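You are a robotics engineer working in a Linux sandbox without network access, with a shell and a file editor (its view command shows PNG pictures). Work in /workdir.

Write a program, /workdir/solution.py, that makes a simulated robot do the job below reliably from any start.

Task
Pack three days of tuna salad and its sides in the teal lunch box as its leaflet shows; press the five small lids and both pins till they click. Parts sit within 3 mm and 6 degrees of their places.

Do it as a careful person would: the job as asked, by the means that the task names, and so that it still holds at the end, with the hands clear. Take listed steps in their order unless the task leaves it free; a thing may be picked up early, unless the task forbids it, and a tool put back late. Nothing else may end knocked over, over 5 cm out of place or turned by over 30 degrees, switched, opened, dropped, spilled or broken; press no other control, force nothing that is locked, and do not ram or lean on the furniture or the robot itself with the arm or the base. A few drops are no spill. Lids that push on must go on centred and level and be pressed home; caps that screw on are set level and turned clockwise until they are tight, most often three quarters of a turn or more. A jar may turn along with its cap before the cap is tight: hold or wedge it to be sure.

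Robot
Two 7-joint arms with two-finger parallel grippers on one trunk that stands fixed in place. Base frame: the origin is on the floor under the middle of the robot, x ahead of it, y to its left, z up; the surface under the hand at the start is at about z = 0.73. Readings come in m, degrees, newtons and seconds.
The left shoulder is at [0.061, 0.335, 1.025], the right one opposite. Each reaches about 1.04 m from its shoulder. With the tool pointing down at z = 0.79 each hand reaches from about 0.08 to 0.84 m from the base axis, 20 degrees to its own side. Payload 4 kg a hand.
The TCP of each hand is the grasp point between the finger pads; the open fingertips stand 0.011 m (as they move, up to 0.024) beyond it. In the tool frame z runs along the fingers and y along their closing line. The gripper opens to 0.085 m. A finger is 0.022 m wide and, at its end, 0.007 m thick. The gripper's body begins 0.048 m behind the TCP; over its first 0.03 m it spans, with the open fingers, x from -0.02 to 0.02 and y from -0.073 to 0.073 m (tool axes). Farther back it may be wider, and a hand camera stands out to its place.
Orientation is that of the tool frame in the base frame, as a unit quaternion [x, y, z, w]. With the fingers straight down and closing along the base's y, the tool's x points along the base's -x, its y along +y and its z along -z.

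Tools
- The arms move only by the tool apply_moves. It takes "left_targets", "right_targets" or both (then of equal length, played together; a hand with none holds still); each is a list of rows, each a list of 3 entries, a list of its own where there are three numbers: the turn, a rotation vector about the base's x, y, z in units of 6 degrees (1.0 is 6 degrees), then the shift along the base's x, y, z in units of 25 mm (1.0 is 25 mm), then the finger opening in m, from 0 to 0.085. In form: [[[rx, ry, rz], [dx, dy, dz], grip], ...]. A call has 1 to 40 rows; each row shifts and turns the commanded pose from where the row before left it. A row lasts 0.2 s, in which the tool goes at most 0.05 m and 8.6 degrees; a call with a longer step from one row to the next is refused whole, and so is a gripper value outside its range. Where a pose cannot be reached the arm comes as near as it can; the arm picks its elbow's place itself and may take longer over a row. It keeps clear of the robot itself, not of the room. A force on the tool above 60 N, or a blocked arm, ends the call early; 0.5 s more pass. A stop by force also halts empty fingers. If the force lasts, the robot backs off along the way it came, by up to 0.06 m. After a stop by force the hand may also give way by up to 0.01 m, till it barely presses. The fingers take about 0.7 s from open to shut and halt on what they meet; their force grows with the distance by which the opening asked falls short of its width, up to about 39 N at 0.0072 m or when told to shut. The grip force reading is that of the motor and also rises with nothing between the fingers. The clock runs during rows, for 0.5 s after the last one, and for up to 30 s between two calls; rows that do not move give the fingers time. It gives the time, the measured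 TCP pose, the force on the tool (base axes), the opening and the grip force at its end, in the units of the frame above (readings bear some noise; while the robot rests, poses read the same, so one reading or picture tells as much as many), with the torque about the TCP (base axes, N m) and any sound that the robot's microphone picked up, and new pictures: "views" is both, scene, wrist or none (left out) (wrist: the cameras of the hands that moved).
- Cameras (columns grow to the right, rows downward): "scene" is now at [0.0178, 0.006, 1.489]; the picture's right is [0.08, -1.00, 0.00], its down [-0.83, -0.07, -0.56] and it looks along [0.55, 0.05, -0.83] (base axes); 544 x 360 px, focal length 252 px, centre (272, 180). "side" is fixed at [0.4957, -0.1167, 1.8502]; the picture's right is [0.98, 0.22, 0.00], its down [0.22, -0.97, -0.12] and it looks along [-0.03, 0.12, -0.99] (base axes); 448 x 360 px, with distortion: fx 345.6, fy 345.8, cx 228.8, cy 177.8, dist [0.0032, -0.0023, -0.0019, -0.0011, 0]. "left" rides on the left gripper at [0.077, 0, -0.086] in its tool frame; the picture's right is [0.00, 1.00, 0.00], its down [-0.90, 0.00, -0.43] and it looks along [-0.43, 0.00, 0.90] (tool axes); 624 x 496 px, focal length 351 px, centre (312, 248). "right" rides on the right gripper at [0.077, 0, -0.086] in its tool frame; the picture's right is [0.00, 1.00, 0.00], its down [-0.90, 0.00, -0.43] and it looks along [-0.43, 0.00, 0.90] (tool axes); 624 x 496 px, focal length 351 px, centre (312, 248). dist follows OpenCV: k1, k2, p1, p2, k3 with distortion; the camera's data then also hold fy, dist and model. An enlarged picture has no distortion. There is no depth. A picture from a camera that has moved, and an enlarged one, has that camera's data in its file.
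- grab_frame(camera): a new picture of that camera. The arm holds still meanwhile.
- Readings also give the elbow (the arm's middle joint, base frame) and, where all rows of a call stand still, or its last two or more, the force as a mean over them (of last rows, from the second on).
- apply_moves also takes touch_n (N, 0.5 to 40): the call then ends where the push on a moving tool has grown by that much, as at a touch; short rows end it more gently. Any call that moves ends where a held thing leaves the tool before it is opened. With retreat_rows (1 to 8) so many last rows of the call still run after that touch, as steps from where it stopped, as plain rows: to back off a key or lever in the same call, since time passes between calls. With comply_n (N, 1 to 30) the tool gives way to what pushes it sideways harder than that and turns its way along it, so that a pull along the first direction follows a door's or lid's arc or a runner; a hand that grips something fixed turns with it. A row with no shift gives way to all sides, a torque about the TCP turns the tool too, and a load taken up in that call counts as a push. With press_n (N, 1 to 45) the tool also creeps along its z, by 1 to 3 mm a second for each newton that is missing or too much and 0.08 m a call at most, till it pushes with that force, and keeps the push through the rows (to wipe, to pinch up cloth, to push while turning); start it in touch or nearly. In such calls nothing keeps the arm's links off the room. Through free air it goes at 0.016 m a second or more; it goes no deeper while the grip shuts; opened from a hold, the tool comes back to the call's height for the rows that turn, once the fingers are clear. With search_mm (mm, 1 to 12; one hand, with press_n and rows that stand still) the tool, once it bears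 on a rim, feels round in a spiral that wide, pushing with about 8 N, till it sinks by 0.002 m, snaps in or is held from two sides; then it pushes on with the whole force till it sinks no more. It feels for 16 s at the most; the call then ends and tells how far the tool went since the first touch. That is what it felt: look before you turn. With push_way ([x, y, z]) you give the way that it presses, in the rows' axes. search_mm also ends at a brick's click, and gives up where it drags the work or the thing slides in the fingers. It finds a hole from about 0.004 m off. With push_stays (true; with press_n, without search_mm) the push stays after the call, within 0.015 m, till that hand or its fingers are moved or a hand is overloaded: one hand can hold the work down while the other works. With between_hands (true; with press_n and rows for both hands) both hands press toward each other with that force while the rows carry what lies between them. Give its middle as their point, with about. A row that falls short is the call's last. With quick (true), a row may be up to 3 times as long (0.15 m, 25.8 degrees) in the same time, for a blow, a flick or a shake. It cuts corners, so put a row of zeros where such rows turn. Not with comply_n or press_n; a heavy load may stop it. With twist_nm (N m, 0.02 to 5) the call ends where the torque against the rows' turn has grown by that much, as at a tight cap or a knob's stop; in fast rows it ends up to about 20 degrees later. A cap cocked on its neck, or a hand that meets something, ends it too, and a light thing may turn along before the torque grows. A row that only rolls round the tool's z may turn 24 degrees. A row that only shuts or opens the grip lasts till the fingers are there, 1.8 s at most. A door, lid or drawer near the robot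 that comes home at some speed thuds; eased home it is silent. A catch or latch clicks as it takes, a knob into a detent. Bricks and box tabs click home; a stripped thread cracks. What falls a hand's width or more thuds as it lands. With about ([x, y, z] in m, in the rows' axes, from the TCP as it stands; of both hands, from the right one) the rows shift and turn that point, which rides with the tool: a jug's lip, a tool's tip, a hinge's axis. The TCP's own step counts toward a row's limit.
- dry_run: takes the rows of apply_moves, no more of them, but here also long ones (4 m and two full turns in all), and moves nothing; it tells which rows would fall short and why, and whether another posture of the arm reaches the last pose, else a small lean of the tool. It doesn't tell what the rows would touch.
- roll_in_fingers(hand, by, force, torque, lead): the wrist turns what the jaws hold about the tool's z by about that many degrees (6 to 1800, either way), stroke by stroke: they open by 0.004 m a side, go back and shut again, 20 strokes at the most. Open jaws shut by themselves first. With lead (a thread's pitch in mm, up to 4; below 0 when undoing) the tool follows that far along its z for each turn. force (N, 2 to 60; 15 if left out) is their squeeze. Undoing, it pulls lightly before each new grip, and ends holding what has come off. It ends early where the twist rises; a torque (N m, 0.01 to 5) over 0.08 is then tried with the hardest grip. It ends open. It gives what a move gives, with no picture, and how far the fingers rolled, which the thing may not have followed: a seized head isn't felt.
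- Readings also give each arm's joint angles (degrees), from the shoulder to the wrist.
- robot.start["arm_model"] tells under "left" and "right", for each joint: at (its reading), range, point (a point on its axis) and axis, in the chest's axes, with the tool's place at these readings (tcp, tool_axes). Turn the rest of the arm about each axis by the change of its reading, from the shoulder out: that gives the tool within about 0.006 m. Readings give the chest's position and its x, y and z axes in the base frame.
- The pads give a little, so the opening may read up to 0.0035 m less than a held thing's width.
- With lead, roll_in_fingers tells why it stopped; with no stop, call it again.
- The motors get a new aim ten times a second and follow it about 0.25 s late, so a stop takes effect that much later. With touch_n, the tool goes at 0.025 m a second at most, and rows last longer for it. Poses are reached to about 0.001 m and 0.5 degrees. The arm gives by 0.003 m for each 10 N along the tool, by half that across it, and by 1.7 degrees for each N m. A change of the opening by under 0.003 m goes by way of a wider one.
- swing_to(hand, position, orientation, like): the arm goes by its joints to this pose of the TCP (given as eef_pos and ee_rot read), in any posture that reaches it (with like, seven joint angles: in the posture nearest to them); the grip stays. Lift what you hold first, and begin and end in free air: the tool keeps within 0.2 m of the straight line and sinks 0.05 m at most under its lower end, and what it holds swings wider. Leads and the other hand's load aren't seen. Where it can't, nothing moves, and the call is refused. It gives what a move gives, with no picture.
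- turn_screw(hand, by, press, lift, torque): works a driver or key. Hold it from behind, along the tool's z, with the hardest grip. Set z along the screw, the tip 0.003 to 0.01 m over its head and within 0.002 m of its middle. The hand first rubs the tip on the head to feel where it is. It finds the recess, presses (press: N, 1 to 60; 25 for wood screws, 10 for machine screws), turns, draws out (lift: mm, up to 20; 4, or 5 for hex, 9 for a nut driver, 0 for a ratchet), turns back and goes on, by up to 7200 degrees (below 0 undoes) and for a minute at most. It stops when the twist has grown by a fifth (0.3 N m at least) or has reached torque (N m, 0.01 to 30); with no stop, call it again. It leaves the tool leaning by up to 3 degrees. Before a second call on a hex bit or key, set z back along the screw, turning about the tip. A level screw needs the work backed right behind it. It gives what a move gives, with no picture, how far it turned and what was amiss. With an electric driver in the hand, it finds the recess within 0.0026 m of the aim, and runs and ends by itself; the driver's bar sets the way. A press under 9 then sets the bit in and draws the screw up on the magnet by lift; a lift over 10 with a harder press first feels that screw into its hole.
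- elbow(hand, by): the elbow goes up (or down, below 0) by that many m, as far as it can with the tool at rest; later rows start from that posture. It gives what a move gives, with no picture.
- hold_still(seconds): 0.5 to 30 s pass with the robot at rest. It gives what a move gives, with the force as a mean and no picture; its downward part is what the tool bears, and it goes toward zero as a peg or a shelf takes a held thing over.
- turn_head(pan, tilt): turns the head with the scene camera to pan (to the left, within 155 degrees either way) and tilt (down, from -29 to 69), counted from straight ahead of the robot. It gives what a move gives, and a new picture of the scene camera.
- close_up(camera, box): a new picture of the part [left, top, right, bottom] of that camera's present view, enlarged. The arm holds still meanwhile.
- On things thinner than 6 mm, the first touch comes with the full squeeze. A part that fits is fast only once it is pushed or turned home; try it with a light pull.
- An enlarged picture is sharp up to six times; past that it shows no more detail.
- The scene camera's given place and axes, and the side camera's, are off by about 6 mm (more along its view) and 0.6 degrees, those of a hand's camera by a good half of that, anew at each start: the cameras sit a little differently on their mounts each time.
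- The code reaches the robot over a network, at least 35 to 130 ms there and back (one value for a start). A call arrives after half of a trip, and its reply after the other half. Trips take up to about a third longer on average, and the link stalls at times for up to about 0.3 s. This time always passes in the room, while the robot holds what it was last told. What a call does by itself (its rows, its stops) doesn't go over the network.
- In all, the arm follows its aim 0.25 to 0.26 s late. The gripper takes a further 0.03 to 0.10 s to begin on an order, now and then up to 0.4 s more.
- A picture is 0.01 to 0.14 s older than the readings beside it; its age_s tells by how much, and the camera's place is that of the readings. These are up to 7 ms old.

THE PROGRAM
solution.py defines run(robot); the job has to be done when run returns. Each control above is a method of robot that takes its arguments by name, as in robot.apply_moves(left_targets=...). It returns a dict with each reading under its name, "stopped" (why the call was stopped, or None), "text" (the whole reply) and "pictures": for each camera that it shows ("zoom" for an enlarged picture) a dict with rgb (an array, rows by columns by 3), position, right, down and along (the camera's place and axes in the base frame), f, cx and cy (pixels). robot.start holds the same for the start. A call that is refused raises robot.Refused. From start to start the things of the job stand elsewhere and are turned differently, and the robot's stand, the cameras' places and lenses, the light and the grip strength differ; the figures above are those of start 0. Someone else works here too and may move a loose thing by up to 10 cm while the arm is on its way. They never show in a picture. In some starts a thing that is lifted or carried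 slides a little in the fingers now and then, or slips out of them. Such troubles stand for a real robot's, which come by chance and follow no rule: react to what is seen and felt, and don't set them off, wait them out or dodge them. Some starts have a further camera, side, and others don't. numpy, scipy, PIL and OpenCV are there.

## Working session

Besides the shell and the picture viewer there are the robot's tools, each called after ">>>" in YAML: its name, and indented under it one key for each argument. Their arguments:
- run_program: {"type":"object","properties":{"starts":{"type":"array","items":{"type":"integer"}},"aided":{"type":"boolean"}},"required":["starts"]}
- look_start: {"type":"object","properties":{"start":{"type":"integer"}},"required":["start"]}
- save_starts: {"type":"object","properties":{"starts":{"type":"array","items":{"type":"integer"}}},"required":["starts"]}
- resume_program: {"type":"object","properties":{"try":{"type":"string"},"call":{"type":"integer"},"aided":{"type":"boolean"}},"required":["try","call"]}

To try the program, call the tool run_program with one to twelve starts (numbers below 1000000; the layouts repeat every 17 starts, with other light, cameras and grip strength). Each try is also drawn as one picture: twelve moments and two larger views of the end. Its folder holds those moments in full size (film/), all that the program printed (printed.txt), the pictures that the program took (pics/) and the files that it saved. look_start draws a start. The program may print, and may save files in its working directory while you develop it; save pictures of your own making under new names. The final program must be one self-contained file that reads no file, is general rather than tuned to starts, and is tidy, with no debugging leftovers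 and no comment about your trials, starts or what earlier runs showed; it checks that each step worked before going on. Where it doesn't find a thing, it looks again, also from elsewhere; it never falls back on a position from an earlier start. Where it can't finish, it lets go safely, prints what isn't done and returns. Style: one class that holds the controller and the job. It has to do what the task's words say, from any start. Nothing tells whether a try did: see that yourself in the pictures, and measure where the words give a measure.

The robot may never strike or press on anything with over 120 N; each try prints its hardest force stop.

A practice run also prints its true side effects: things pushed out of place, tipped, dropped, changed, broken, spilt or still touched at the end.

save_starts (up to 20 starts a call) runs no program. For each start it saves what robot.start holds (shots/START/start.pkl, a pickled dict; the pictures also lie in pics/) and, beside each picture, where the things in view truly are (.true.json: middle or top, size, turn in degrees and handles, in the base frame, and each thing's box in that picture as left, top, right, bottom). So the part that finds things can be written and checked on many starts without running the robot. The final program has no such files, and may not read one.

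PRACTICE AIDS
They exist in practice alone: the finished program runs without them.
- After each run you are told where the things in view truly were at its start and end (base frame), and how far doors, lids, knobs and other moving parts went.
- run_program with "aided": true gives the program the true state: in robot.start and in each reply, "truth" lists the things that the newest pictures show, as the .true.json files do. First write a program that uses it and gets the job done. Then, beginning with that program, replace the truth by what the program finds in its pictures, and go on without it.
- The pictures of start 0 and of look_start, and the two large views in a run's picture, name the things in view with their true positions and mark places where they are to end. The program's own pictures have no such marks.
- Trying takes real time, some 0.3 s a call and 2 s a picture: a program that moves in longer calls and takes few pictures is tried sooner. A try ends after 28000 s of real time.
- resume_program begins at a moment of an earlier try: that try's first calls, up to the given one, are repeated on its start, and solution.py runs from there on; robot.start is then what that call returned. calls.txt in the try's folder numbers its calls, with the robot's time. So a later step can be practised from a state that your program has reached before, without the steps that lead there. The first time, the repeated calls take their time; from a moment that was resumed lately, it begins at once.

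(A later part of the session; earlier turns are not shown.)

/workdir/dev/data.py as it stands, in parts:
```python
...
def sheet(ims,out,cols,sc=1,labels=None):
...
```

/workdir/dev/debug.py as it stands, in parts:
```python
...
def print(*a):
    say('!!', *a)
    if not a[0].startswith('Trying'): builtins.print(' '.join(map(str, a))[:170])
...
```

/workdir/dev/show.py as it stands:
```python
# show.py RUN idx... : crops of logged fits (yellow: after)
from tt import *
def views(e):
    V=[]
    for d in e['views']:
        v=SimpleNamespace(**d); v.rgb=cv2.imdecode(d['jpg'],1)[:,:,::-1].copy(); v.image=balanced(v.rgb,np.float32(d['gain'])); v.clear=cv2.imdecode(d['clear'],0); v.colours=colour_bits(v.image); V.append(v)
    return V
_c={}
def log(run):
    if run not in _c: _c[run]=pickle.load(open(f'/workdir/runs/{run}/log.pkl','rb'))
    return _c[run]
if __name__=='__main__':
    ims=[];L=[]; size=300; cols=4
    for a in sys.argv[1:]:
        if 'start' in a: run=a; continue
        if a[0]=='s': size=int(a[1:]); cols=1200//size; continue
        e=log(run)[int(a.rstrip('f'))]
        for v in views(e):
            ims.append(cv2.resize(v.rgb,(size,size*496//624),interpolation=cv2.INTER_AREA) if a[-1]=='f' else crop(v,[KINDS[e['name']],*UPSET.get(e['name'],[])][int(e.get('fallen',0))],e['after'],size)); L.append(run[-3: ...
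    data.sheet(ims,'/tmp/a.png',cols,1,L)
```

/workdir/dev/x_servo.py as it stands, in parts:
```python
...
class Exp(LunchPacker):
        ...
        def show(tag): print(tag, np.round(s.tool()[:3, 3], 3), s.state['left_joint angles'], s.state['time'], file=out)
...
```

```bash
cd /workdir; for r in 35 36 38 40 41 45 47 49; do echo "== $r"; dev/lg runs/026_start$r | awk '/^STEP pin/{p=1} p' | grep -e "^STEP" -e INJECTED -e identify -e "sightings" -e SHOVE -e SKIP -e "!!" | sed -e 's/^ *//' -e 's/, /,/g' -e 's/0\.\([0-9][0-9][0-9]*\)/.\1/g' | grep -v "slipped" | cut -c1-170 | head -30; done | head -170
```

```text
== 35
STEP pin t=993 call 445
INJECTED drop of pin row 3 at [.389,.072,.95] h-31 l20
sightings upright []
#61 identify 1s pin MISSING
sightings upright ['1.16/.62 [.352,.03,.745] t0']
#62 identify 19s pin [.352,.03,.745] t0 
STEP pin t=1136 call 515
INJECTED drop of pin row 3 at [.397,.001,.951] h-93 l0
sightings upright ['1.09/.65 [.352,-.024,.766] t83']
#67 identify 11s pin [.352,-.024,.766] t83 
!! Trying again: the pin has slid in the fingers.
!! Trying again: the box lid isn't where it was.
sightings upright ['1.28/.78 [.589,.169,.835] t0']
sightings upright ['.88/.43 [.619,.298,.884] t62']
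#77 identify 16s pin [.619,.298,.884] t62 ; box lid [.589,.169,.835] t0 
!! Trying again: the pin isn't where it was.
sightings upright ['.58/.48 [.72,-.021,.729] t79']
#79 identify 13s pin [.72,-.021,.729] t79 
!! Trying again: the pin isn't where it was.
sightings upright ['.99/.59 [.583,-.161,.742] t83']
#81 identify 23s pin [.583,-.161,.742] t83 
!! The lunch box is packed and pinned shut.
== 36
STEP pin t=810 call 383
INJECTED drop of pin row 15 at [.625,.202,.955] h-2 l0
sightings upright ['.79/.70 [.58,.19,.844] t84']
#43 identify 26s pin [.58,.19,.844] t84 
!! Trying again: the pin has slid in the fingers.
sightings upright ['.83/.64 [.64,.254,.797] t0']
#53 identify 10s pin [.64,.254,.797] t0 
!! Trying again: the box lid isn't where it was.
sightings upright ['.86/.86 [.633,.145,.835] t0']
#57 identify 13s box lid [.633,.145,.835] t0 
STEP pin t=1056 call 491
INJECTED drop of pin row 3 at [0.5,-.058,.955] h88 l10
sightings upright ['1.07/.72 [.453,.073,.741] t82']
#61 identify 5s pin [.453,.073,.741] t82 
!! Trying again: the pin has slid in the fingers.
!! Trying again: the pin has slid in the fingers.
sightings upright []
#69 identify 17s pin MISSING
sightings upright ['.91/.57 [.662,.243,.789] t2']
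#70 identify 22s pin [.663,.244,.789] t0 
sightings upright ['.82/.63 [.683,.324,.789] t1']
#72 identify 25s pin [.683,.326,.789] t0 
sightings upright []
#74 identify 14s pin MISSING
sightings upright []
#75 identify 22s pin MISSING
sightings upright []
#76 identify 28s pin MISSING
!! SKIPPED pin can't find the pin
!! The lunch box is packed and pinned shut.
== 38
STEP pin t=644 call 291
INJECTED drop of pin row 2 at [.484,-.03,.95] h-92 l0
sightings upright ['1.30/.67 [.452,-.07,.745] t1']
#45 identify 7s pin [.452,-.07,.745] t0 
STEP pin t=726 call 329
INJECTED drop of pin row 6 at [.674,-.016,.954] h90 l10
sightings upright ['.84/.60 [.555,-.047,.742] t83']
#50 identify 38s pin [.555,-.047,.742] t83 
!! Trying again: the fingers didn't get hold of the pin.
!! Trying again: the fingers didn't get hold of the pin.
!! Trying again: the fingers didn't get hold of the pin.
SHOVE pin [ .573 -.014  .747] call 383
sightings upright []
#54 identify 29s pin MISSING
sightings upright []
#55 identify 8s pin MISSING
sightings upright []
#56 identify 27s pin MISSING
!! SKIPPED pin can't find the pin
!! The lunch box is packed and pinned shut.
== 40
STEP pin t=843 call 350
INJECTED drop of pin row 2 at [.425,.032,.951] h-93 l0
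sightings upright []
#43 identify 1s pin MISSING
sightings upright ['1.18/.63 [.399,-.009,.745] t1']
#44 identify 11s pin [.398,-.009,.745] t0 
STEP pin t=985 call 422
INJECTED drop of pin row 3 at [.517,.001,.959] h-105 l20
sightings upright []
#49 identify 11s pin MISSING
sightings upright []
#50 identify 20s pin MISSING
sightings upright ['.83/.48 [.403,-.076,.759] t96']
#51 identify 15s pin [.403,-.076,.759] t96 
!! Trying again: the left arm falls short.
!! Trying again: the left arm falls short.
SHOVE pin [ .431 -.052  .754] call 519
sightings upright []
#52 identify 7s pin MISSING
sightings upright []
#53 identify 6s pin MISSING
sightings upright []
#54 identify 20s pin MISSING
!! SKIPPED pin can't find the pin
!! The lunch box is packed and pinned shut.
== 41
STEP pin t=571 call 262
INJECTED drop of pin row 14 at [.578,.26,.956] h67 l20
sightings upright []
#43 identify 12s pin MISSING
sightings upright []
#44 identify 24s pin MISSING
sightings upright ['1.01/.56 [.875,-.527,.795] t56']
#45 identify 34s pin [.875,-.527,.795] t56 
!! Trying again: the fingers didn't get hold of the pin.
!! Trying again: the fingers didn't get hold of the pin.
!! Trying again: the fingers didn't get hold of the pin.
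SHOVE pin [ .852 -.507  .816] call 374
!! Trying again: the left arm falls short.
!! Trying again: the fingers didn't get hold of the pin.
!! Trying again: the pin isn't where it was.
sightings upright []
#52 identify 24s pin MISSING
sightings upright []
#53 identify 25s pin MISSING
sightings upright ['.95/.54 [.876,-.529,.796] t57']
#54 identify 22s pin [.876,-.529,.796] t57 
!! Trying again: the fingers didn't get hold of the pin.
SHOVE pin [ .863 -.508  .817] call 479
!! Trying again: the left arm falls short.
!! SKIPPED pin TIME
STEP pin t=1060 call 483
!! Trying again: the pin isn't where it was.
sightings upright []
#58 identify 11s pin MISSING
sightings upright ['1.34/.69 [0.4,-.018,.744] t0']
== 45
STEP pin t=541 call 245
INJECTED drop of pin row 3 at [.453,.142,.952] h-76 l0
sightings upright ['1.19/.67 [.402,.08,.745] t1']
#42 identify 15s pin [.402,.081,.745] t0 
STEP pin t=613 call 281
INJECTED drop of pin row 2 at [.471,.063,.954] h-114 l10
sightings upright []
#47 identify 52s pin MISSING
sightings upright ['.71/.54 [.882,-.499,.746] t55']
#48 identify 30s pin [.882,-.499,.746] t55 
!! Trying again: the pin isn't where it was.
!! Trying again: the right arm falls short.
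!! Trying again: the right arm falls short.
!! Trying again: the right arm falls short.
!! Trying again: the right arm falls short.
!! Trying again: the right arm falls short.
!! Trying again: the right arm falls short.
sightings upright []
#50 identify 11s pin MISSING
sightings upright ['.61/.55 [.882,-.498,.742] t52']
#51 identify 38s pin [.882,-.498,.742] t52 
!! Trying again: the pin isn't where it was.
!! Trying again: the right arm falls short.
!! Trying again: the right arm falls short.
!! Trying again: the right arm falls short.
!! SKIPPED pin the pin couldn't be put in its place
!! The lunch box is packed and pinned shut.
== 47
STEP pin t=443 call 203
INJECTED drop of pin row 1 at [.359,.133,.952] h-100 l10
sightings upright ['1.09/.65 [.352,.128,.745] t1']
#38 identify 8s pin [.352,.128,.745] t0 
STEP pin t=520 call 239
INJECTED drop of pin row 2 at [.383,.088,.952] h-92 l0
sightings upright []
#43 identify 2s pin MISSING
sightings upright []
```

```bash
cd /workdir; ls runs/026_start47; ls runs/026_start47/film | head -20
```

```text
calls.txt
film
film.png
log.pkl
pics
printed.txt
solution.py
trace.txt
00_0s.png
01_28s.png
02_54s.png
03_113s.png
04_178s.png
05_226s.png
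06_286s.png
07_355s.png
08_449s.png
09_593s.png
10_773s.png
11_927s.png
```

```bash
cd /workdir; dev/lg runs/026_start47 | awk '/^STEP pin/{c++} c>=2' | cut -c1-170 | head -30; python3 dev/show.py s400 026_start47 43f
```

```text
STEP pin t=520 call 239
  plan pin left [0.352, 0.078, 0.831] h-108 l0 -> [0.566, 0.127, 0.873] h1 l0 FINAL (1.6s) t=520
   #42 refit pin sure 0.80 like 0.31 d [0.4, 0.1, 0.1] tilt 1.1 
    width 0.0155 24.1
    carry at 0.956
      call 245 heard thud |  | F [0.1, 0.4, -1.2]
   INJECTED drop of pin row 2 at [0.383, 0.088, 0.952] h-92 l0
   SHORT travel 186.9mm 93.3deg left [0.566, 0.127, 0.956] h1 l0 at [0.383, 0.088, 0.952] h-93 l0 strain 0.00 [51.7, 18.6, 19.8, 103.4, -7.3, 58.9, 63.5] w 0.0001
!! Trying again: the pin slipped out of the fingers.
    sightings upright []
#43 identify 2s pin MISSING
    sightings upright []
#44 identify 39s pin MISSING
    sightings upright ['0.71/0.45 [0.718, -0.16, 0.873] t36']
#45 identify 85s pin [0.718, -0.16, 0.873] t36 
  plan pin right [0.704, -0.203, 0.948] h-94 l17 -> [0.566, 0.12, 0.873] h91 l20 FINAL (4.3s) t=687
   #46 refit pin sure 0.06 like -0.02 d [-3.5, 1.0, -0.0] tilt 35.8 
!! Trying again: the pin isn't where it was.
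    sightings upright []
#47 identify 34s pin MISSING
    sightings upright []
#48 identify 63s pin MISSING
    sightings upright []
#49 identify 34s pin MISSING
!! SKIPPED pin can't find the pin
!! The lunch box is packed and pinned shut.
END t=927 pictures 157 cpu 270 MB 321
```

View /tmp/a.png

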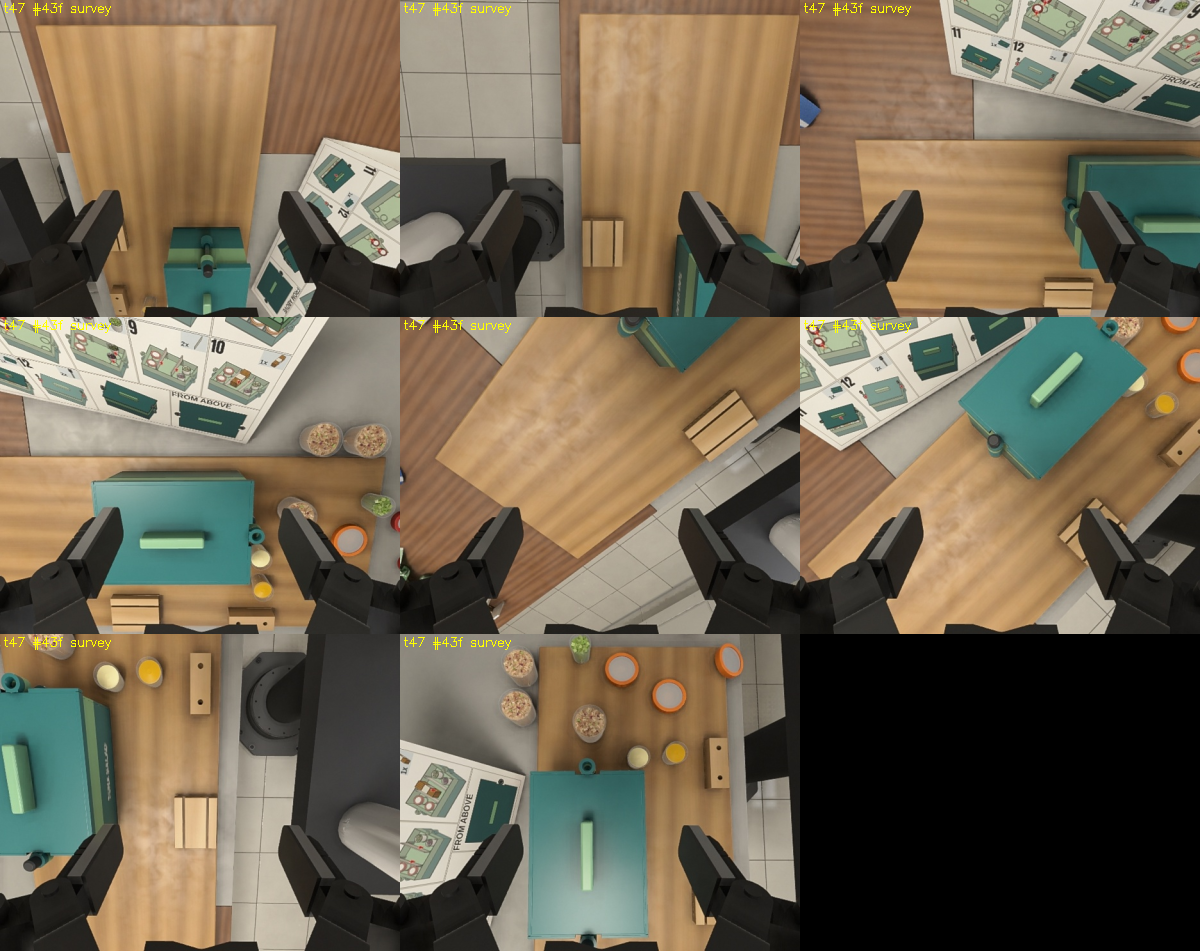

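```bash
cd /workdir; cat runs/026_start47/printed.txt | cut -c1-300 | head; python3 - <<'E'
import cv2,numpy as np,glob
ims=[]
for r in (36,38,40,41,47,45):
    im=cv2.imread(f'runs/026_start{r}/film.png'); 
    print(im.shape)
    h=im.shape[0]
    ims.append(im)
E
```

```text
SKIPPED pin can't find the pin
The lunch box is packed and pinned shut.
(1000, 1280, 3)
(1000, 1280, 3)
(1000, 1280, 3)
(1000, 1280, 3)
(1000, 1280, 3)
(1000, 1280, 3)
```

```bash
cd /workdir; python3 - <<'E'
import cv2,numpy as np,glob
ims=[cv2.imread(f'runs/026_start{r}/film.png')[-460:] for r in (36,38,40)]
cv2.imwrite('/tmp/a.png',np.vstack(ims))
E
```

```text
(no output)
```

View /tmp/a.png

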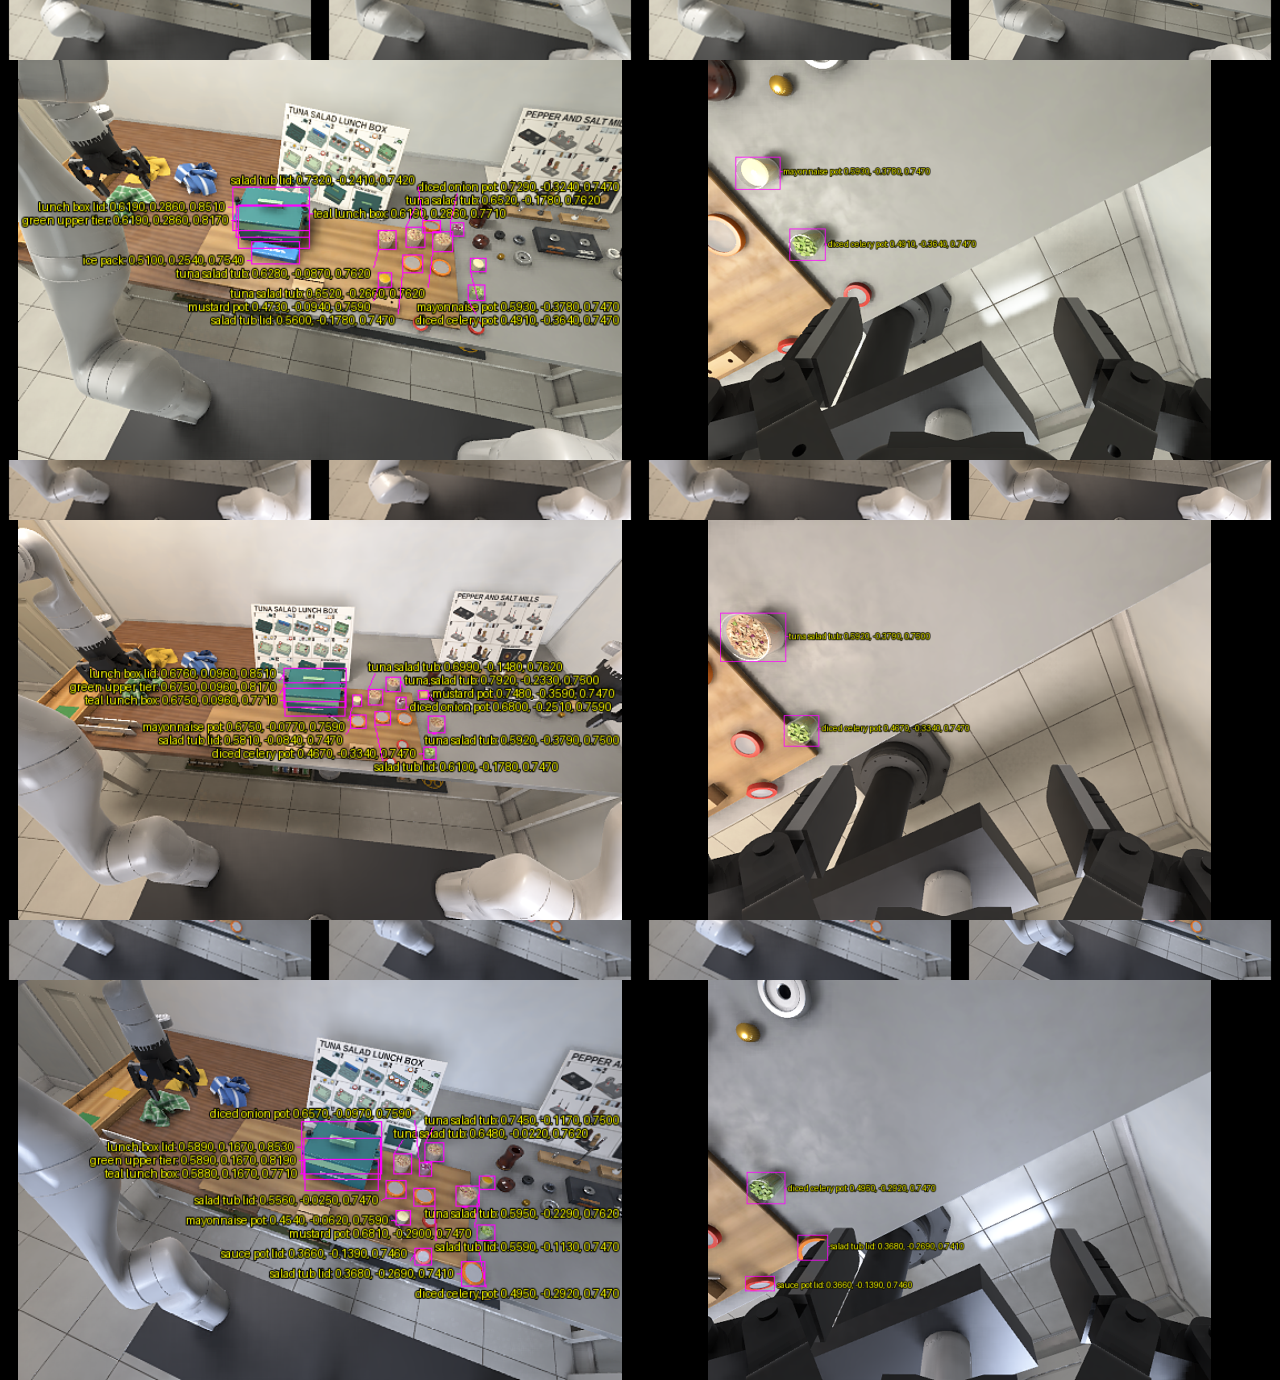

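```bash
cd /workdir; dev/st 026_start49 pin 1 70; echo; dev/st 026_start38 pin 2 30
```

```text
STEP pin t=851 call 385
plan pin left [.403,-.027,.832] h-108 l0 F
#67 refit pin sure .80 like .23 d [-0.8,-0.3,-0.0] tilt 0.4 
width .0154 28.6
INJECTED drop of pin row 1 at [.418,-.01,.954] h-100 l0
SHORT travel 330.1mm 100.2deg left [.626,.246,.957] h-0 l0 at [.418,-.01,.954] h-100 l0
sightings upright ['.98/.56 [.387,-.027,.74] t80']
#68 identify 13s pin [.387,-.027,.74] t80 
plan pin left [.409,.053,.767] h73 l47 F
#69 refit pin sure .36w like .53 d [8.7,-8.6,-1.3] tilt 78.4 
!! the pin isn't where it was.
sightings upright ['1.02/.60 [.398,-.03,.755] t93']
#70 identify 4s pin [.398,-.03,.755] t93 
plan pin right [.405,.041,.769] h84 l9 -> [.438,.054,.768] h135 l0 rest
#71 refit pin sure .53 like .91 d [2.7,-0.6,-0.0] tilt 92.9 
width .0153 28.7
#72 hold pin sure .60 d [-0.2,0.1,-6.5] rot [-0.1,-0.3,-0.1] 
call 438 row 4 (right hand): TOUCH F [0.3,-1.2,0.5]
!! the pin didn't come to rest on the board.
plan pin right [.437,.055,.768] h135 l0 -> [.46,.06,.76] h90 l0 rest
#73 hold pin sure .68 d [0.0,0.0,-5.9] rot [-0.0,-0.1,0.0] 
call 442 row 3 (right hand): TOUCH F [0.3,-0.2,0.0]
!! the pin didn't come to rest on the board.
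plan pin right [.457,.059,.767] h87 l27 -> [.437,.055,.754] h135 l0 rest
#74 hold pin sure .65 d [2.4,-0.1,2.1] rot [0.1,0.4,0.0] 
call 446 row 4 (right hand): TOUCH F [-0.8,-0.3,-0.4]
!! the pin didn't come to rest on the board.
plan pin right [.44,.054,.768] h135 l0 -> [.46,.057,.756] h90 l0 rest
#75 hold pin sure .68 d [-0.0,0.1,-5.0] rot [-0.0,-0.1,0.0] 
call 449 row 12 (right hand): TOUCH F [-0.7,-1.2,1.1]
!! the pin didn't come to rest on the board.
plan pin right [.459,.057,.768] h88 l27 -> [.438,.054,.751] h135 l0 rest
#76 hold pin sure .67 d [-0.1,-0.1,5.4] rot [0.1,0.0,0.1] 
call 453 row 4 (right hand): TOUCH F [-0.7,-0.7,0.8]
!! the pin didn't come to rest on the board.
plan pin right [.439,.053,.768] h135 l0 -> [.46,.057,.757] h90 l0 rest
#77 hold pin sure .69 d [-0.0,0.1,-5.2] rot [-0.0,-0.1,0.0] 
call 456 row 12 (right hand): TOUCH F [0.9,0.3,0.0]
!! the pin didn't come to rest on the board.
plan pin right [.459,.057,.768] h87 l27 -> [.459,.058,.751] h87 l27 rest
#78 hold pin sure .61 d [4.5,-0.1,4.1] rot [0.0,-0.9,-0.0] 
call 459 row 8 (right hand): TOUCH F [0.6,1.1,0.5]
!! the pin didn't come to rest on the board.
plan pin right [.458,.056,.769] h87 l27 -> [.444,.053,.755] h138 l27 rest
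#79 hold pin sure .71 d [0.1,0.1,0.5] rot [-0.1,-2.9,0.1] 
call 462 row 10 (right hand): TOUCH F [-0.8,-0.6,1.3]
!! the pin didn't come to rest on the board.
plan pin right [.446,.054,.77] h137 l27 -> [.538,-.114,.756] h45 l4 rest
#80 hold pin sure .70 d [-0.1,-0.0,0.0] rot [-0.0,0.1,-0.1] 
call 465 row 10 (right hand): TOUCH F [-0.4,0.2,0.3]
!! the pin didn't come to rest on the board.
plan pin right [.541,-.114,.768] h45 l4 -> [.444,.053,.755] h137 l27 rest
#81 hold pin sure .72 d [-0.0,0.0,0.0] rot [-0.0,-0.1,0.2] 
call 468 row 10 (right hand): TOUCH F [1.0,-0.2,1.1]
!! the pin didn't come to rest on the board.
!! SKIPPED pin the pin couldn't be put in its place
PUT BACK pin
call 470 row 15 (right hand): TOUCH F [0.3,-0.2,-0.4]

STEP pin t=726 call 329
plan pin right [.452,-.123,.832] h81 l10 F
#49 refit pin sure .68 like .78 d [0.6,-0.1,0.0] tilt 0.4 
width .0156 32.0
call 336 heard thud |  | F [-0.3,0.0,-0.5]
INJECTED drop of pin row 6 at [.674,-.016,.954] h90 l10
sightings upright ['.84/.60 [.555,-.047,.742] t83']
#50 identify 38s pin [.555,-.047,.742] t83 
plan pin left [.584,-0.0,.767] h-121 l37 -> [.51,-.067,.767] h90 l36 rest BLOCKED
#51 refit pin sure .63 like .75 d [-2.3,1.6,-0.0] tilt 83.0 
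width .0001 25.8
SPREAD [-2.4,-0.8,1.4]
call 362 row 3 (left hand): TOUCH F [-2.0,1.5,0.0]
!! the fingers didn't get hold of the pin.
plan pin right [.583,0.0,.768] h-123 l37 -> [.541,-.139,.767] h135 l36 rest BLOCKED
#52 refit pin sure .66 like .77 d [-0.3,0.8,1.0] tilt 83.8 
width .0002 24.6
SPREAD [0.7,-0.1,-0.7]
call 372 row 3 (right hand): TOUCH F [-0.8,0.0,1.1]
!! the fingers didn't get hold of the pin.
plan pin left [.577,.005,.767] h-118 l40 -> [.51,-.067,.767] h90 l36 rest
#53 refit pin sure .55 like .71 d [1.0,-1.1,-0.3] tilt 83.7 
width 0.0 24.8
SPREAD [-0.2,-0.8,-0.1]
call 382 row 4 (left hand): TOUCH F [-0.5,-0.2,1.0]
!! the fingers didn't get hold of the pin.
plan pin right [.585,-0.0,.767] h-123 l37 -> [.541,-.139,.767] h135 l36 rest BLOCKED
SHOVE pin [ .573 -.014  .747] call 383
call 387 row 4 (right hand): TOUCH F [-0.2,0.4,0.7]
shoved right [.543,-.063,.764] h59 l0 to [.558,-.041,.797] h59 l0
```

```bash
cd /workdir; dev/st 026_start36 pin 1 40; echo; dev/st 026_start36 pin 2 36; echo;  dev/st 026_start35 pin 2 40
```

```text
STEP pin t=810 call 383
plan pin left [.402,-.07,.832] h-117 l0 F
#42 refit pin sure .81 like .27 d [0.4,-0.2,0.0] tilt 0.5 
width .0163 35.8
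INJECTED drop of pin row 15 at [.625,.202,.955] h-2 l0
sightings upright ['.79/.70 [.58,.19,.844] t84']
#43 identify 26s pin [.58,.19,.844] t84 
plan pin left [.649,.192,.869] h2 l0 -> [.45,-.208,.768] h-90 l0 rest
#44 refit pin sure .76 like .72 d [-1.3,-0.5,1.2] tilt 85.4 
width .0157 35.5
#45 hold pin sure .77 d [-0.3,0.1,-0.9] rot [-0.2,-0.2,-0.5] 
call 415 row 9 (left hand): TOUCH F [-0.4,-0.7,0.8]
#46 refit pin sure .80w like .70 d [-2.4,0.4,1.8] tilt 85.5 
#47 refit pin sure .80 like .73 d [0.1,-0.1,0.2] tilt 85.6 
plan pin right [.441,-.223,.765] h-94 l41 F
#48 refit pin sure .65 like .76 d [0.8,1.5,-0.2] tilt 84.6 
width .0158 36.0
#49 hold pin sure .65 d [1.1,-0.1,-1.3] rot [-0.1,-1.4,-0.1] 
#50 refit box lid sure .92 like .44 d [-0.6,-0.1,-0.0] tilt 0.0 
call 430 row 32 (right hand): TOUCH F [0.9,0.4,-1.9]
call 431 row 13 (right hand): TOUCH F [1.4,0.3,0.9]
lower True [3.5,1.6,4.0] F [1.4,0.3,0.9] clicked False
plan pin left [.627,.203,.877] h33 l1 F
#51 refit pin sure .58 like .75 d [-1.7,-0.6,0.0] tilt 0.5 
width .0164 35.9
SHORT travel 10.8mm 0.8deg left [.623,.203,.957] h-3 l0 at [.626,.211,.963] h-2 l1
#52 hold pin sure .52 WIDE d [-0.2,-0.1,4.3] rot [1.3,-0.1,-0.0] 
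!! the pin has slid in the fingers.
plan pin left [.627,.211,.963] h-29 l1 F
call 442 row 3 (left hand): the held thing left the tool; the commanded pose is now the measured one | F [0.1,-0.6,0.6]
sightings upright ['.83/.64 [.64,.254,.797] t0']
#53 identify 10s pin [.64,.254,.797] t0 
plan pin left [.64,.254,.884] h-72 l0 F
#54 refit pin sure .71 like .07 d [0.7,0.9,-0.0] tilt 1.0 
width .0156 36.1
#55 hold pin sure .83 d [-0.6,-0.0,1.8] rot [-0.1,-0.9,-0.0] 
#56 refit box lid sure .30w like .25 d [4.1,-3.6,1.2] tilt 0.1 
!! the box lid isn't where it was.
sightings upright ['.86/.86 [.633,.145,.835] t0']
#57 identify 13s box lid [.633,.145,.835] t0 

STEP pin t=1056 call 491
plan pin right [.402,-.123,.833] h90 l10 F
#60 refit pin sure .68 like .76 d [0.6,-0.6,0.0] tilt 0.6 
width .0157 35.4
INJECTED drop of pin row 3 at [0.5,-.058,.955] h88 l10
SHORT travel 153.8mm 1.9deg right [.625,.032,.957] h86 l10 at [0.5,-.058,.955] h88 l10
sightings upright ['1.07/.72 [.453,.073,.741] t82']
#61 identify 5s pin [.453,.073,.741] t82 
plan pin right [.453,-.008,.767] h-90 l37 F
#62 refit pin sure .75w like .26 d [0.9,2.5,3.1] tilt 85.3 
#63 refit pin sure .75 like .12 d [0.1,-0.1,0.4] tilt 85.6 
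call 520 row 5 (right hand): TOUCH F [-0.2,-0.1,1.4]
width .0154 35.5
#64 hold pin sure .62 d [0.1,0.0,-0.1] rot [0.7,-0.4,0.4] 
#65 refit box lid sure .84 like .46 d [0.3,0.0,0.3] tilt 0.1 
call 526 row 32 (right hand): TOUCH F [1.4,1.1,-3.7]
call 527 row 13 (right hand): TOUCH F [0.5,1.0,-0.6]
lower True [0.8,3.0,2.9] F [0.5,1.0,-0.6] clicked False
plan pin right [.623,.039,.877] h-22 l10 F
#66 refit pin sure .62 like .40 d [-0.1,-1.0,-0.0] tilt 0.3 
width .0157 36.3
#67 hold pin sure .58 WIDE d [12.1,0.4,4.2] rot [2.7,-38.3,0.0] 
!! the pin has slid in the fingers.
plan pin right [.624,.028,.962] h79 l11 F
#68 hold pin sure .70 WIDE d [3.3,-0.1,4.1] rot [-1.7,-20.1,-0.3] 
!! the pin has slid in the fingers.
NO PLAN pin [.628,.012,.87] h11 l160
PUT BACK pin
call 540 row 5 (right hand): TOUCH F [-2.3,-1.4,0.1]
#69 identify 17s pin MISSING
sightings upright ['.91/.57 [.662,.243,.789] t2']
#70 identify 22s pin [.663,.244,.789] t0 
plan pin left [.666,.244,.876] h-0 l10 F
#71 refit pin sure .66 like .82 d [-1.2,-2.5,-0.0] tilt 2.4 
width .0156 35.8
call 599 row 7 (left hand): the held thing left the tool; the commanded pose is now the measured one | F [0.0,-2.6,-0.2]

STEP pin t=1136 call 515
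plan pin left [.352,-.02,.831] h-117 l0 F
#66 refit pin sure .76 like .31 d [0.8,1.2,0.0] tilt 0.8 
width .0163 44.6
call 521 heard thud |  | F [-0.1,0.8,0.4]
INJECTED drop of pin row 3 at [.397,.001,.951] h-93 l0
SHORT travel 199.5mm 94.7deg left [.577,.086,.955] h1 l0 at [.397,.001,.951] h-93 l0
sightings upright ['1.09/.65 [.352,-.024,.766] t83']
#67 identify 11s pin [.352,-.024,.766] t83 
plan pin right [.349,.057,.792] h85 l39 F
#68 refit pin sure .67w like .78 d [-0.4,-1.4,1.9] tilt 84.5 
width .0161 44.8
#69 hold pin sure .59 WIDE d [1.6,0.3,0.0] rot [1.1,-3.5,0.6] 
#70 refit box lid sure .81 like .45 d [-0.1,0.5,0.4] tilt 0.1 
call 549 row 4 (right hand): TOUCH F [0.9,0.5,-0.5]
lower False [0.2,0.2,62.9] F [0.9,0.5,-0.5] clicked False
#71 hold pin sure .55 WIDE d [-0.0,0.0,0.0] rot [-0.3,0.2,-0.2] 
#72 refit box lid sure .80 like .45 d [-0.0,-0.0,0.1] tilt 0.1 
call 554 row 31 (right hand): TOUCH F [0.6,1.1,-3.7]
call 555 row 13 (right hand): TOUCH F [0.2,1.0,-0.3]
lower True [0.5,1.4,4.8] F [0.2,1.0,-0.3] clicked False
plan pin left [.577,.087,.877] h-89 l1 F
#73 refit pin sure .63 like -.27 d [-1.1,1.5,0.0] tilt 1.6 
width .0161 45.0
SHORT travel 11.4mm 1.5deg left [.576,.087,.955] h1 l0 at [.577,.079,.963] h1 l1
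#74 hold pin sure .57 WIDE d [14.0,-1.7,12.1] rot [3.2,-33.3,-1.3] 
!! the pin has slid in the fingers.
plan pin left [.577,.079,.963] h1 l1 F
#75 hold pin sure .56 WIDE d [-0.7,0.2,-0.8] rot [-0.7,-0.1,-0.0] 
#76 refit box lid sure .24w like .07 d [2.8,-2.1,0.5] tilt 0.1 
!! the box lid isn't where it was.
call 568 heard thud | row 5 (left hand): the held thing left the tool; the commanded pose is now the measured one | F [0.1,1.5,1.0]
SHORT travel 363.0mm 78.4deg left [.45,.58,1.02] h30 l0 at [.541,.232,.968] h-45 l25
sightings upright ['1.28/.78 [.589,.169,.835] t0']
sightings upright ['.88/.43 [.619,.298,.884] t62']
#77 identify 16s pin [.619,.298,.884] t62 ; box lid [.589,.169,.835] t0 
plan pin right [.547,.294,.934] h-12 l32 F
#78 refit pin sure .06 like .00 d [-0.3,0.2,-0.1] tilt 62.2 
!! the pin isn't where it was.
sightings upright ['.58/.48 [.72,-.021,.729] t79']
```

```bash
cd /workdir; export OMP_NUM_THREADS=1; python3 dev/show.py s400 026_start38 54f
```

```text
(no output)
```

View /tmp/a.png

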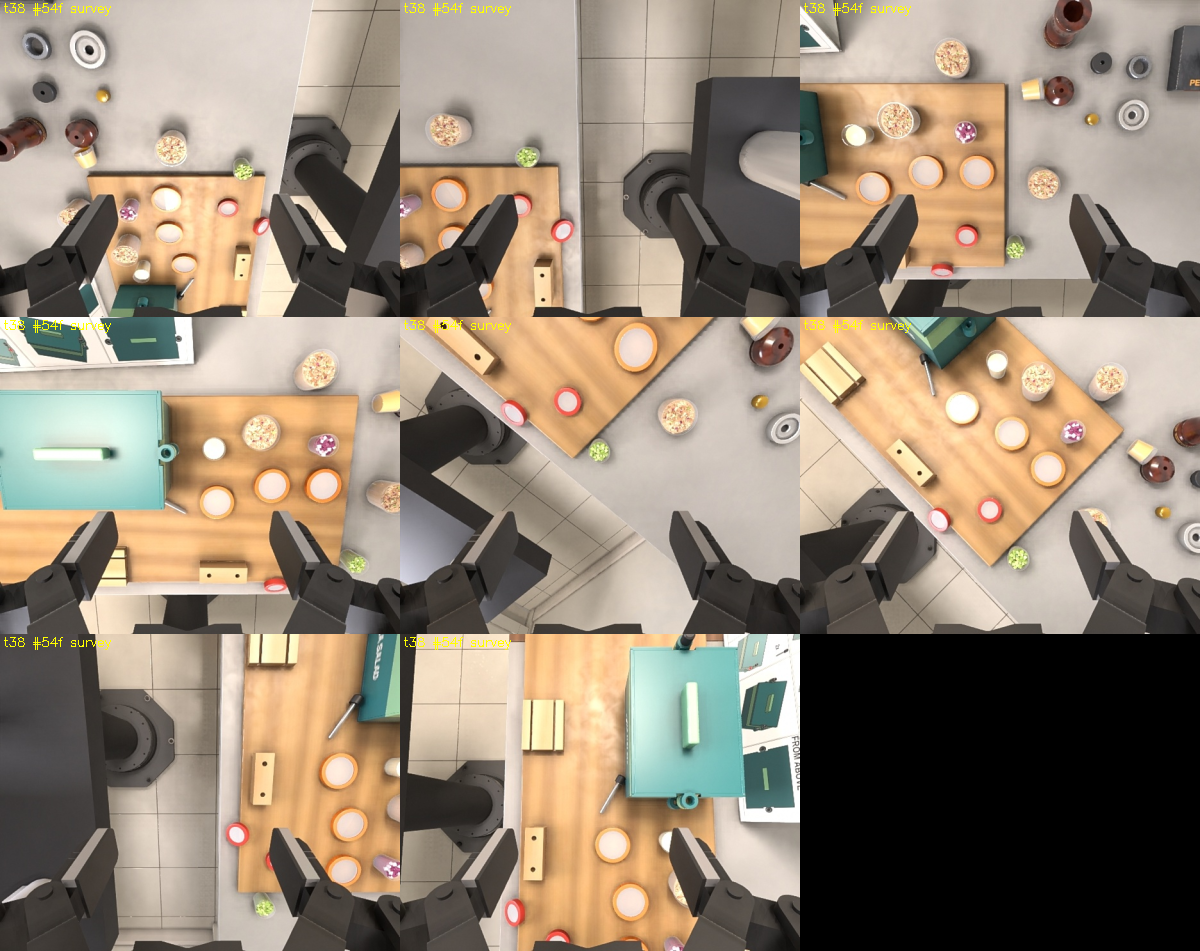

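```bash
cd /workdir; for r in 36 35 47 40; do echo == $r; dev/st 026_start$r "ice pack" 1 60 | grep -v -e "^width" -e "^call .*TOUCH" -e "sightings"; done; cat dev/t34.py
```

```text
== 36
STEP ice pack t=56 call 33
plan ice pack left [.488,.12,.792] h-90 l0 F
#2 refit ice pack sure .92 like .90 d [-0.3,-0.2,-0.1] tilt 0.3 
INJECTED drop of ice pack row 1 at [.564,.107,.866] h-90 l0
SHORT travel 76.5mm 0.4deg left [.64,.096,.871] h-90 l0 at [.564,.108,.867] h-90 l0
#3 identify 32s ice pack [.495,.122,.75] t38 
NO PLAN ice pack [.495,.122,.75] h179 l142
SHOVE ice pack [.508 .122 .768] call 57
shoved left [.509,.026,.767] h0 l0 to [.51,.054,.806] h0 l0
#4 identify 6s ice pack FALLEN [.508,.142,.742] t0 
plan ice pack right [.508,.122,.777] h90 l0 F BLOCKED
#5 refit ice pack sure .89 like .94 d [0.3,-0.0,-0.1] tilt 0.2 
SPREAD [-0.2,-0.8,-0.1]
!! the fingers didn't get hold of the ice pack.
plan ice pack left [.509,.122,.777] h-90 l0 F BLOCKED
#6 refit ice pack sure .92 like .94 d [-0.1,-0.1,-0.1] tilt 0.1 
SPREAD [0.9,0.6,-0.3]
!! the fingers didn't get hold of the ice pack.
plan ice pack left [.509,.122,.777] h90 l0 F BLOCKED
SHOVE ice pack [.509 .142 .754] call 98
shoved right [.509,.047,.767] h0 l0 to [.507,.166,.797] h0 l0
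#7 identify 12s ice pack MISSING
#8 identify 40s ice pack MISSING
#9 identify 19s ice pack MISSING
!! SKIPPED ice pack can't find the ice pack
== 35
STEP ice pack t=58 call 33
plan ice pack left [.438,.22,.792] h-90 l0 F
#2 refit ice pack sure .90 like .99 d [0.6,0.4,-0.2] tilt 0.9 
INJECTED drop of ice pack row 2 at [.552,.204,.867] h-90 l0
SHORT travel 38.5mm 0.2deg left [.589,.196,.868] h-90 l0 at [.552,.204,.868] h-90 l0
#3 identify 14s ice pack FALLEN [.467,.221,.759] t49 
NO PLAN ice pack [.467,.221,.759] h179 l131
SHOVE ice pack [.458 .221 .767] call 57
shoved left [.459,.316,.767] h-1 l0 to [.46,.29,.806] h-1 l0
#4 identify 18s ice pack FALLEN [.46,.202,.742] t0 
plan ice pack right [.461,.182,.777] h91 l0 F BLOCKED
#5 refit ice pack sure .74 like .62 d [-0.1,-0.1,-0.3] tilt 0.3 
SPREAD [-0.1,-0.1,-0.2]
!! the fingers didn't get hold of the ice pack.
plan ice pack left [.461,.182,.777] h-90 l0 F BLOCKED
#6 refit ice pack sure .75 like .99 d [0.3,0.2,-0.1] tilt 0.1 
SPREAD [0.4,0.9,-0.6]
!! the fingers didn't get hold of the ice pack.
plan ice pack left [.461,.182,.777] h91 l0 F BLOCKED
SHOVE ice pack [.461 .202 .754] call 98
shoved right [.462,.107,.767] h1 l0 to [.462,.185,.799] h0 l0
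#7 identify 19s ice pack FALLEN [.46,.272,.742] t0 
plan ice pack left [.46,.33,.777] h90 l0 F
#8 refit ice pack sure .94 like .99 d [0.1,0.2,0.3] tilt 0.2 
TURN OVER ice pack call 127
call 128 row 18 (left hand): the held thing left the tool; the commanded pose is now the measured one | F [0.1,0.4,0.1]
SHORT travel 20.1mm 5.8deg left [.45,0.0,.96] h0 l45 at [.451,.019,.955] h5 l42
#9 identify 20s ice pack FALLEN [.561,.008,.75] t0 
plan ice pack left [.581,.009,.786] h2 l0 F
#10 refit ice pack sure .93 like .99 d [0.2,-1.0,0.4] tilt 0.2 
TURN OVER ice pack call 151
#11 hold ice pack sure .93 d [0.1,-0.0,0.1] rot [0.1,-0.1,-0.4] 
turned over [-37.6,22.8,-7.1,82.7,2.7,74.8,-0.1] [-1.0,20.4,-17.3,120.4,-59.9,44.4,31.3]
plan ice pack right - -> [.376,-.165,.792] h90 l0 rest
#12 hold ice pack sure .97 d [-0.1,-0.0,0.7] rot [0.0,-0.3,0.0] 
#13 refit ice pack sure .96 like .99 d [0.1,-0.0,-0.1] tilt 0.1 
plan ice pack left [.376,-.13,.792] h-90 l0 F
#14 refit ice pack sure .92 like .99 d [-0.3,0.2,-0.1] tilt 0.4 
#15 hold ice pack sure .85 d [-0.2,0.0,1.4] rot [-0.1,-1.0,0.2] 
#16 refit box sure .35 like .55 d [-1.1,-0.1,-0.1] tilt 0.1 
!! the box isn't where it was.
#17 identify 4s box [.574,.196,.742] t0 
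== 47
STEP ice pack t=54 call 33
plan ice pack left [.437,.318,.792] h-90 l0 F
#2 refit ice pack sure .92 like .99 d [0.2,-0.1,-0.3] tilt 0.1 
INJECTED drop of ice pack row 3 at [.589,.294,.869] h-90 l0
#3 identify 37s ice pack FALLEN [.413,.315,.75] t18 
plan ice pack left [.422,.373,.783] h91 l18 F BLOCKED
#4 refit ice pack sure .94 like .99 d [-0.1,-0.1,0.2] tilt 19.8 
SPREAD [0.2,0.7,0.2]
TURN OVER ice pack call 66
#5 hold ice pack sure .90 d [0.1,-0.1,0.3] rot [0.0,-0.0,0.4] 
turned over [1.9,29.3,56.3,84.0,-24.1,79.6,25.4] [1.0,20.4,-13.9,120.0,-59.8,46.5,32.4]
plan ice pack right - -> [.411,.03,.793] h-0 l0 rest
#6 hold ice pack sure .87 d [0.0,0.1,0.4] rot [0.5,0.4,0.0] 
#7 refit ice pack sure .91 like .99 d [-0.2,0.4,-0.1] tilt 0.9 
plan ice pack left [.41,.03,.792] h0 l0 F
#8 refit ice pack sure .92 like .99 d [0.1,-0.3,-0.2] tilt 0.3 
#9 hold ice pack sure .94 d [0.2,0.1,0.7] rot [0.0,0.3,0.0] 
#10 refit box sure .19 like .52 d [-0.4,-0.0,-0.1] tilt 0.2 
!! the box isn't where it was.
#11 identify 3s box [.565,.236,.742] t0 
plan ice pack left [.452,.582,1.019] h30 l0 F
#12 hold ice pack sure .95 d [0.1,0.0,0.2] rot [-0.0,0.2,0.0] 
#13 refit box sure .92 like .98 d [0.2,0.2,-0.0] tilt 0.2 
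lower True [0.3,0.6,-1.0] F [0.1,-0.6,0.2] clicked False
#14 refit box sure .85 like .98 d [0.2,0.2,-0.0] tilt 0.2 
#15 refit ice pack sure .91 like .99 d [0.1,0.4,-0.1] tilt 0.1 
done ice pack in box frame [37.5,0.2,4.9]
== 40
STEP ice pack t=59 call 33
plan ice pack left [.479,.183,.792] h-89 l0 F
#2 refit ice pack sure .94 like .99 d [0.1,0.0,0.1] tilt 0.1 
INJECTED drop of ice pack row 3 at [.628,.165,.871] h-89 l1
#3 identify 33s ice pack [.55,.169,.753] t0 
plan ice pack left [.55,.169,.803] h-89 l0 F BLOCKED
#4 refit ice pack sure .92 like .99 d [0.2,0.1,-0.0] tilt 0.1 
!! the fingers didn't get hold of the ice pack.
plan ice pack left [.55,.172,.802] h91 l10 F BLOCKED
#5 refit ice pack sure .78 like .99 d [0.1,-0.1,-0.0] tilt 0.2 
!! the fingers didn't get hold of the ice pack.
plan ice pack left [.55,.164,.802] h-89 l20 F BLOCKED
SHOVE ice pack [.55  .169 .774] call 67
shoved left [.582,.17,.777] h1 l0 to [.563,.17,.804] h1 l0
#6 identify 16s ice pack [.536,.169,.752] t0 
plan ice pack left [.536,.164,.801] h-88 l20 F BLOCKED
#7 refit ice pack sure .57 like .99 d [1.9,0.1,0.1] tilt 3.3 
!! the fingers didn't get hold of the ice pack.
plan ice pack right [.536,.164,.801] h92 l20 F BLOCKED
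#8 refit ice pack sure .76 like .99 d [0.2,0.4,0.0] tilt 0.4 
!! the fingers didn't get hold of the ice pack.
plan ice pack left [.535,.175,.801] h-88 l20 F BLOCKED
SHOVE ice pack [.536 .169 .774] call 98
shoved left [.538,.074,.777] h2 l0 to [.539,.088,.844] h2 l0
#9 identify 18s ice pack [.536,.172,.752] t0 
plan ice pack left [.536,.178,.801] h-88 l20 F BLOCKED
#10 refit ice pack sure .57 like .99 d [-0.2,0.2,0.3] tilt 0.7 
!! the fingers didn't get hold of the ice pack.
plan ice pack left [.536,.172,.802] h-88 l0 F BLOCKED
#11 refit ice pack sure .62 like .99 d [0.1,0.1,-0.1] tilt 0.5 
!! the fingers didn't get hold of the ice pack.
plan ice pack right [.535,.172,.802] h92 l0 -> [.422,-.166,.792] h90 l0 rest BLOCKED
SHOVE ice pack [.535 .172 .774] call 129
shoved left [.538,.077,.777] h-88 l0 to [.536,.098,.821] h-88 l0
#12 identify 28s ice pack [.535,.188,.752] t0 
plan ice pack right [.535,.153,.802] h91 l0 -> [.422,-.201,.792] h90 l0 rest
#13 refit ice pack sure .71 like .99 d [-0.0,0.1,0.0] tilt 0.3 
!! the fingers didn't get hold of the ice pack.
plan ice pack left [.535,.159,.801] h90 l20 F
#14 refit ice pack sure .61w like .99 d [-0.2,3.8,3.1] tilt 0.2 
#15 refit ice pack sure .64 like .99 d [-0.0,0.4,0.1] tilt 0.1 
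# offline: shove choice with a fake robot
from t31 import *
import pickle,time,sys
cases=[('022_start35',5,'ice pack'),('022_start36',3,'ice pack'),('022_start37',84,'divider')]
for run,idx,name in cases:
    L=show.log(run); e=L[idx]; j,V=setup(run,idx); m=[q for q in L if q['tag']=='map'][0]; j.clutter,j.board=m['clutter'],m['board']
    for t,(n,p,k,st,fa) in zip(j.things,e['things']): t.pose,t.known,t.shape=p,k,[KINDS[n],*UPSET.get(n,[])][int(fa)]
    t=j.things[e['before'][0][0]]
    j.use=lambda h:print('use',h); j.travel=lambda g:print('travel',g[:3,3].round(3),heading_and_lean(g[:3,:3])[0].round()); j.creep=lambda g,pace:print('creep',g[-1][:3,3].round(3)); j.tool=lambda:np.eye(4); j.move=lambda g,**k:0; j.back_off=lambda s:0
    t0=time.time(); print(name,middle_of(t).round(3),'tilt',tilt(t.pose).round(),t.shape.fallen,'box',j.things[0].pose[:3,3].round(3),'price',j.holds(t,t.pose,grips_on(t.shape,False)).prices.min()); j.shove(t); print(time.time()-t0)
```

```bash
cd /workdir; export OMP_NUM_THREADS=1; python3 - <<'E'
import sys; sys.path.insert(0,'dev')
import show,cv2,numpy as np,data
L=show.log('026_start36'); ims=[];N=[]
for i in (3,4,7):
    V=show.views(L[i])
    for k in (3,5,7): ims.append(cv2.resize(V[k].rgb,(400,318),interpolation=cv2.INTER_AREA)); N.append(f'#{i} {k}')
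data.sheet(ims,'/tmp/a.png',3,1,N)
E
```

```text
(no output)
```

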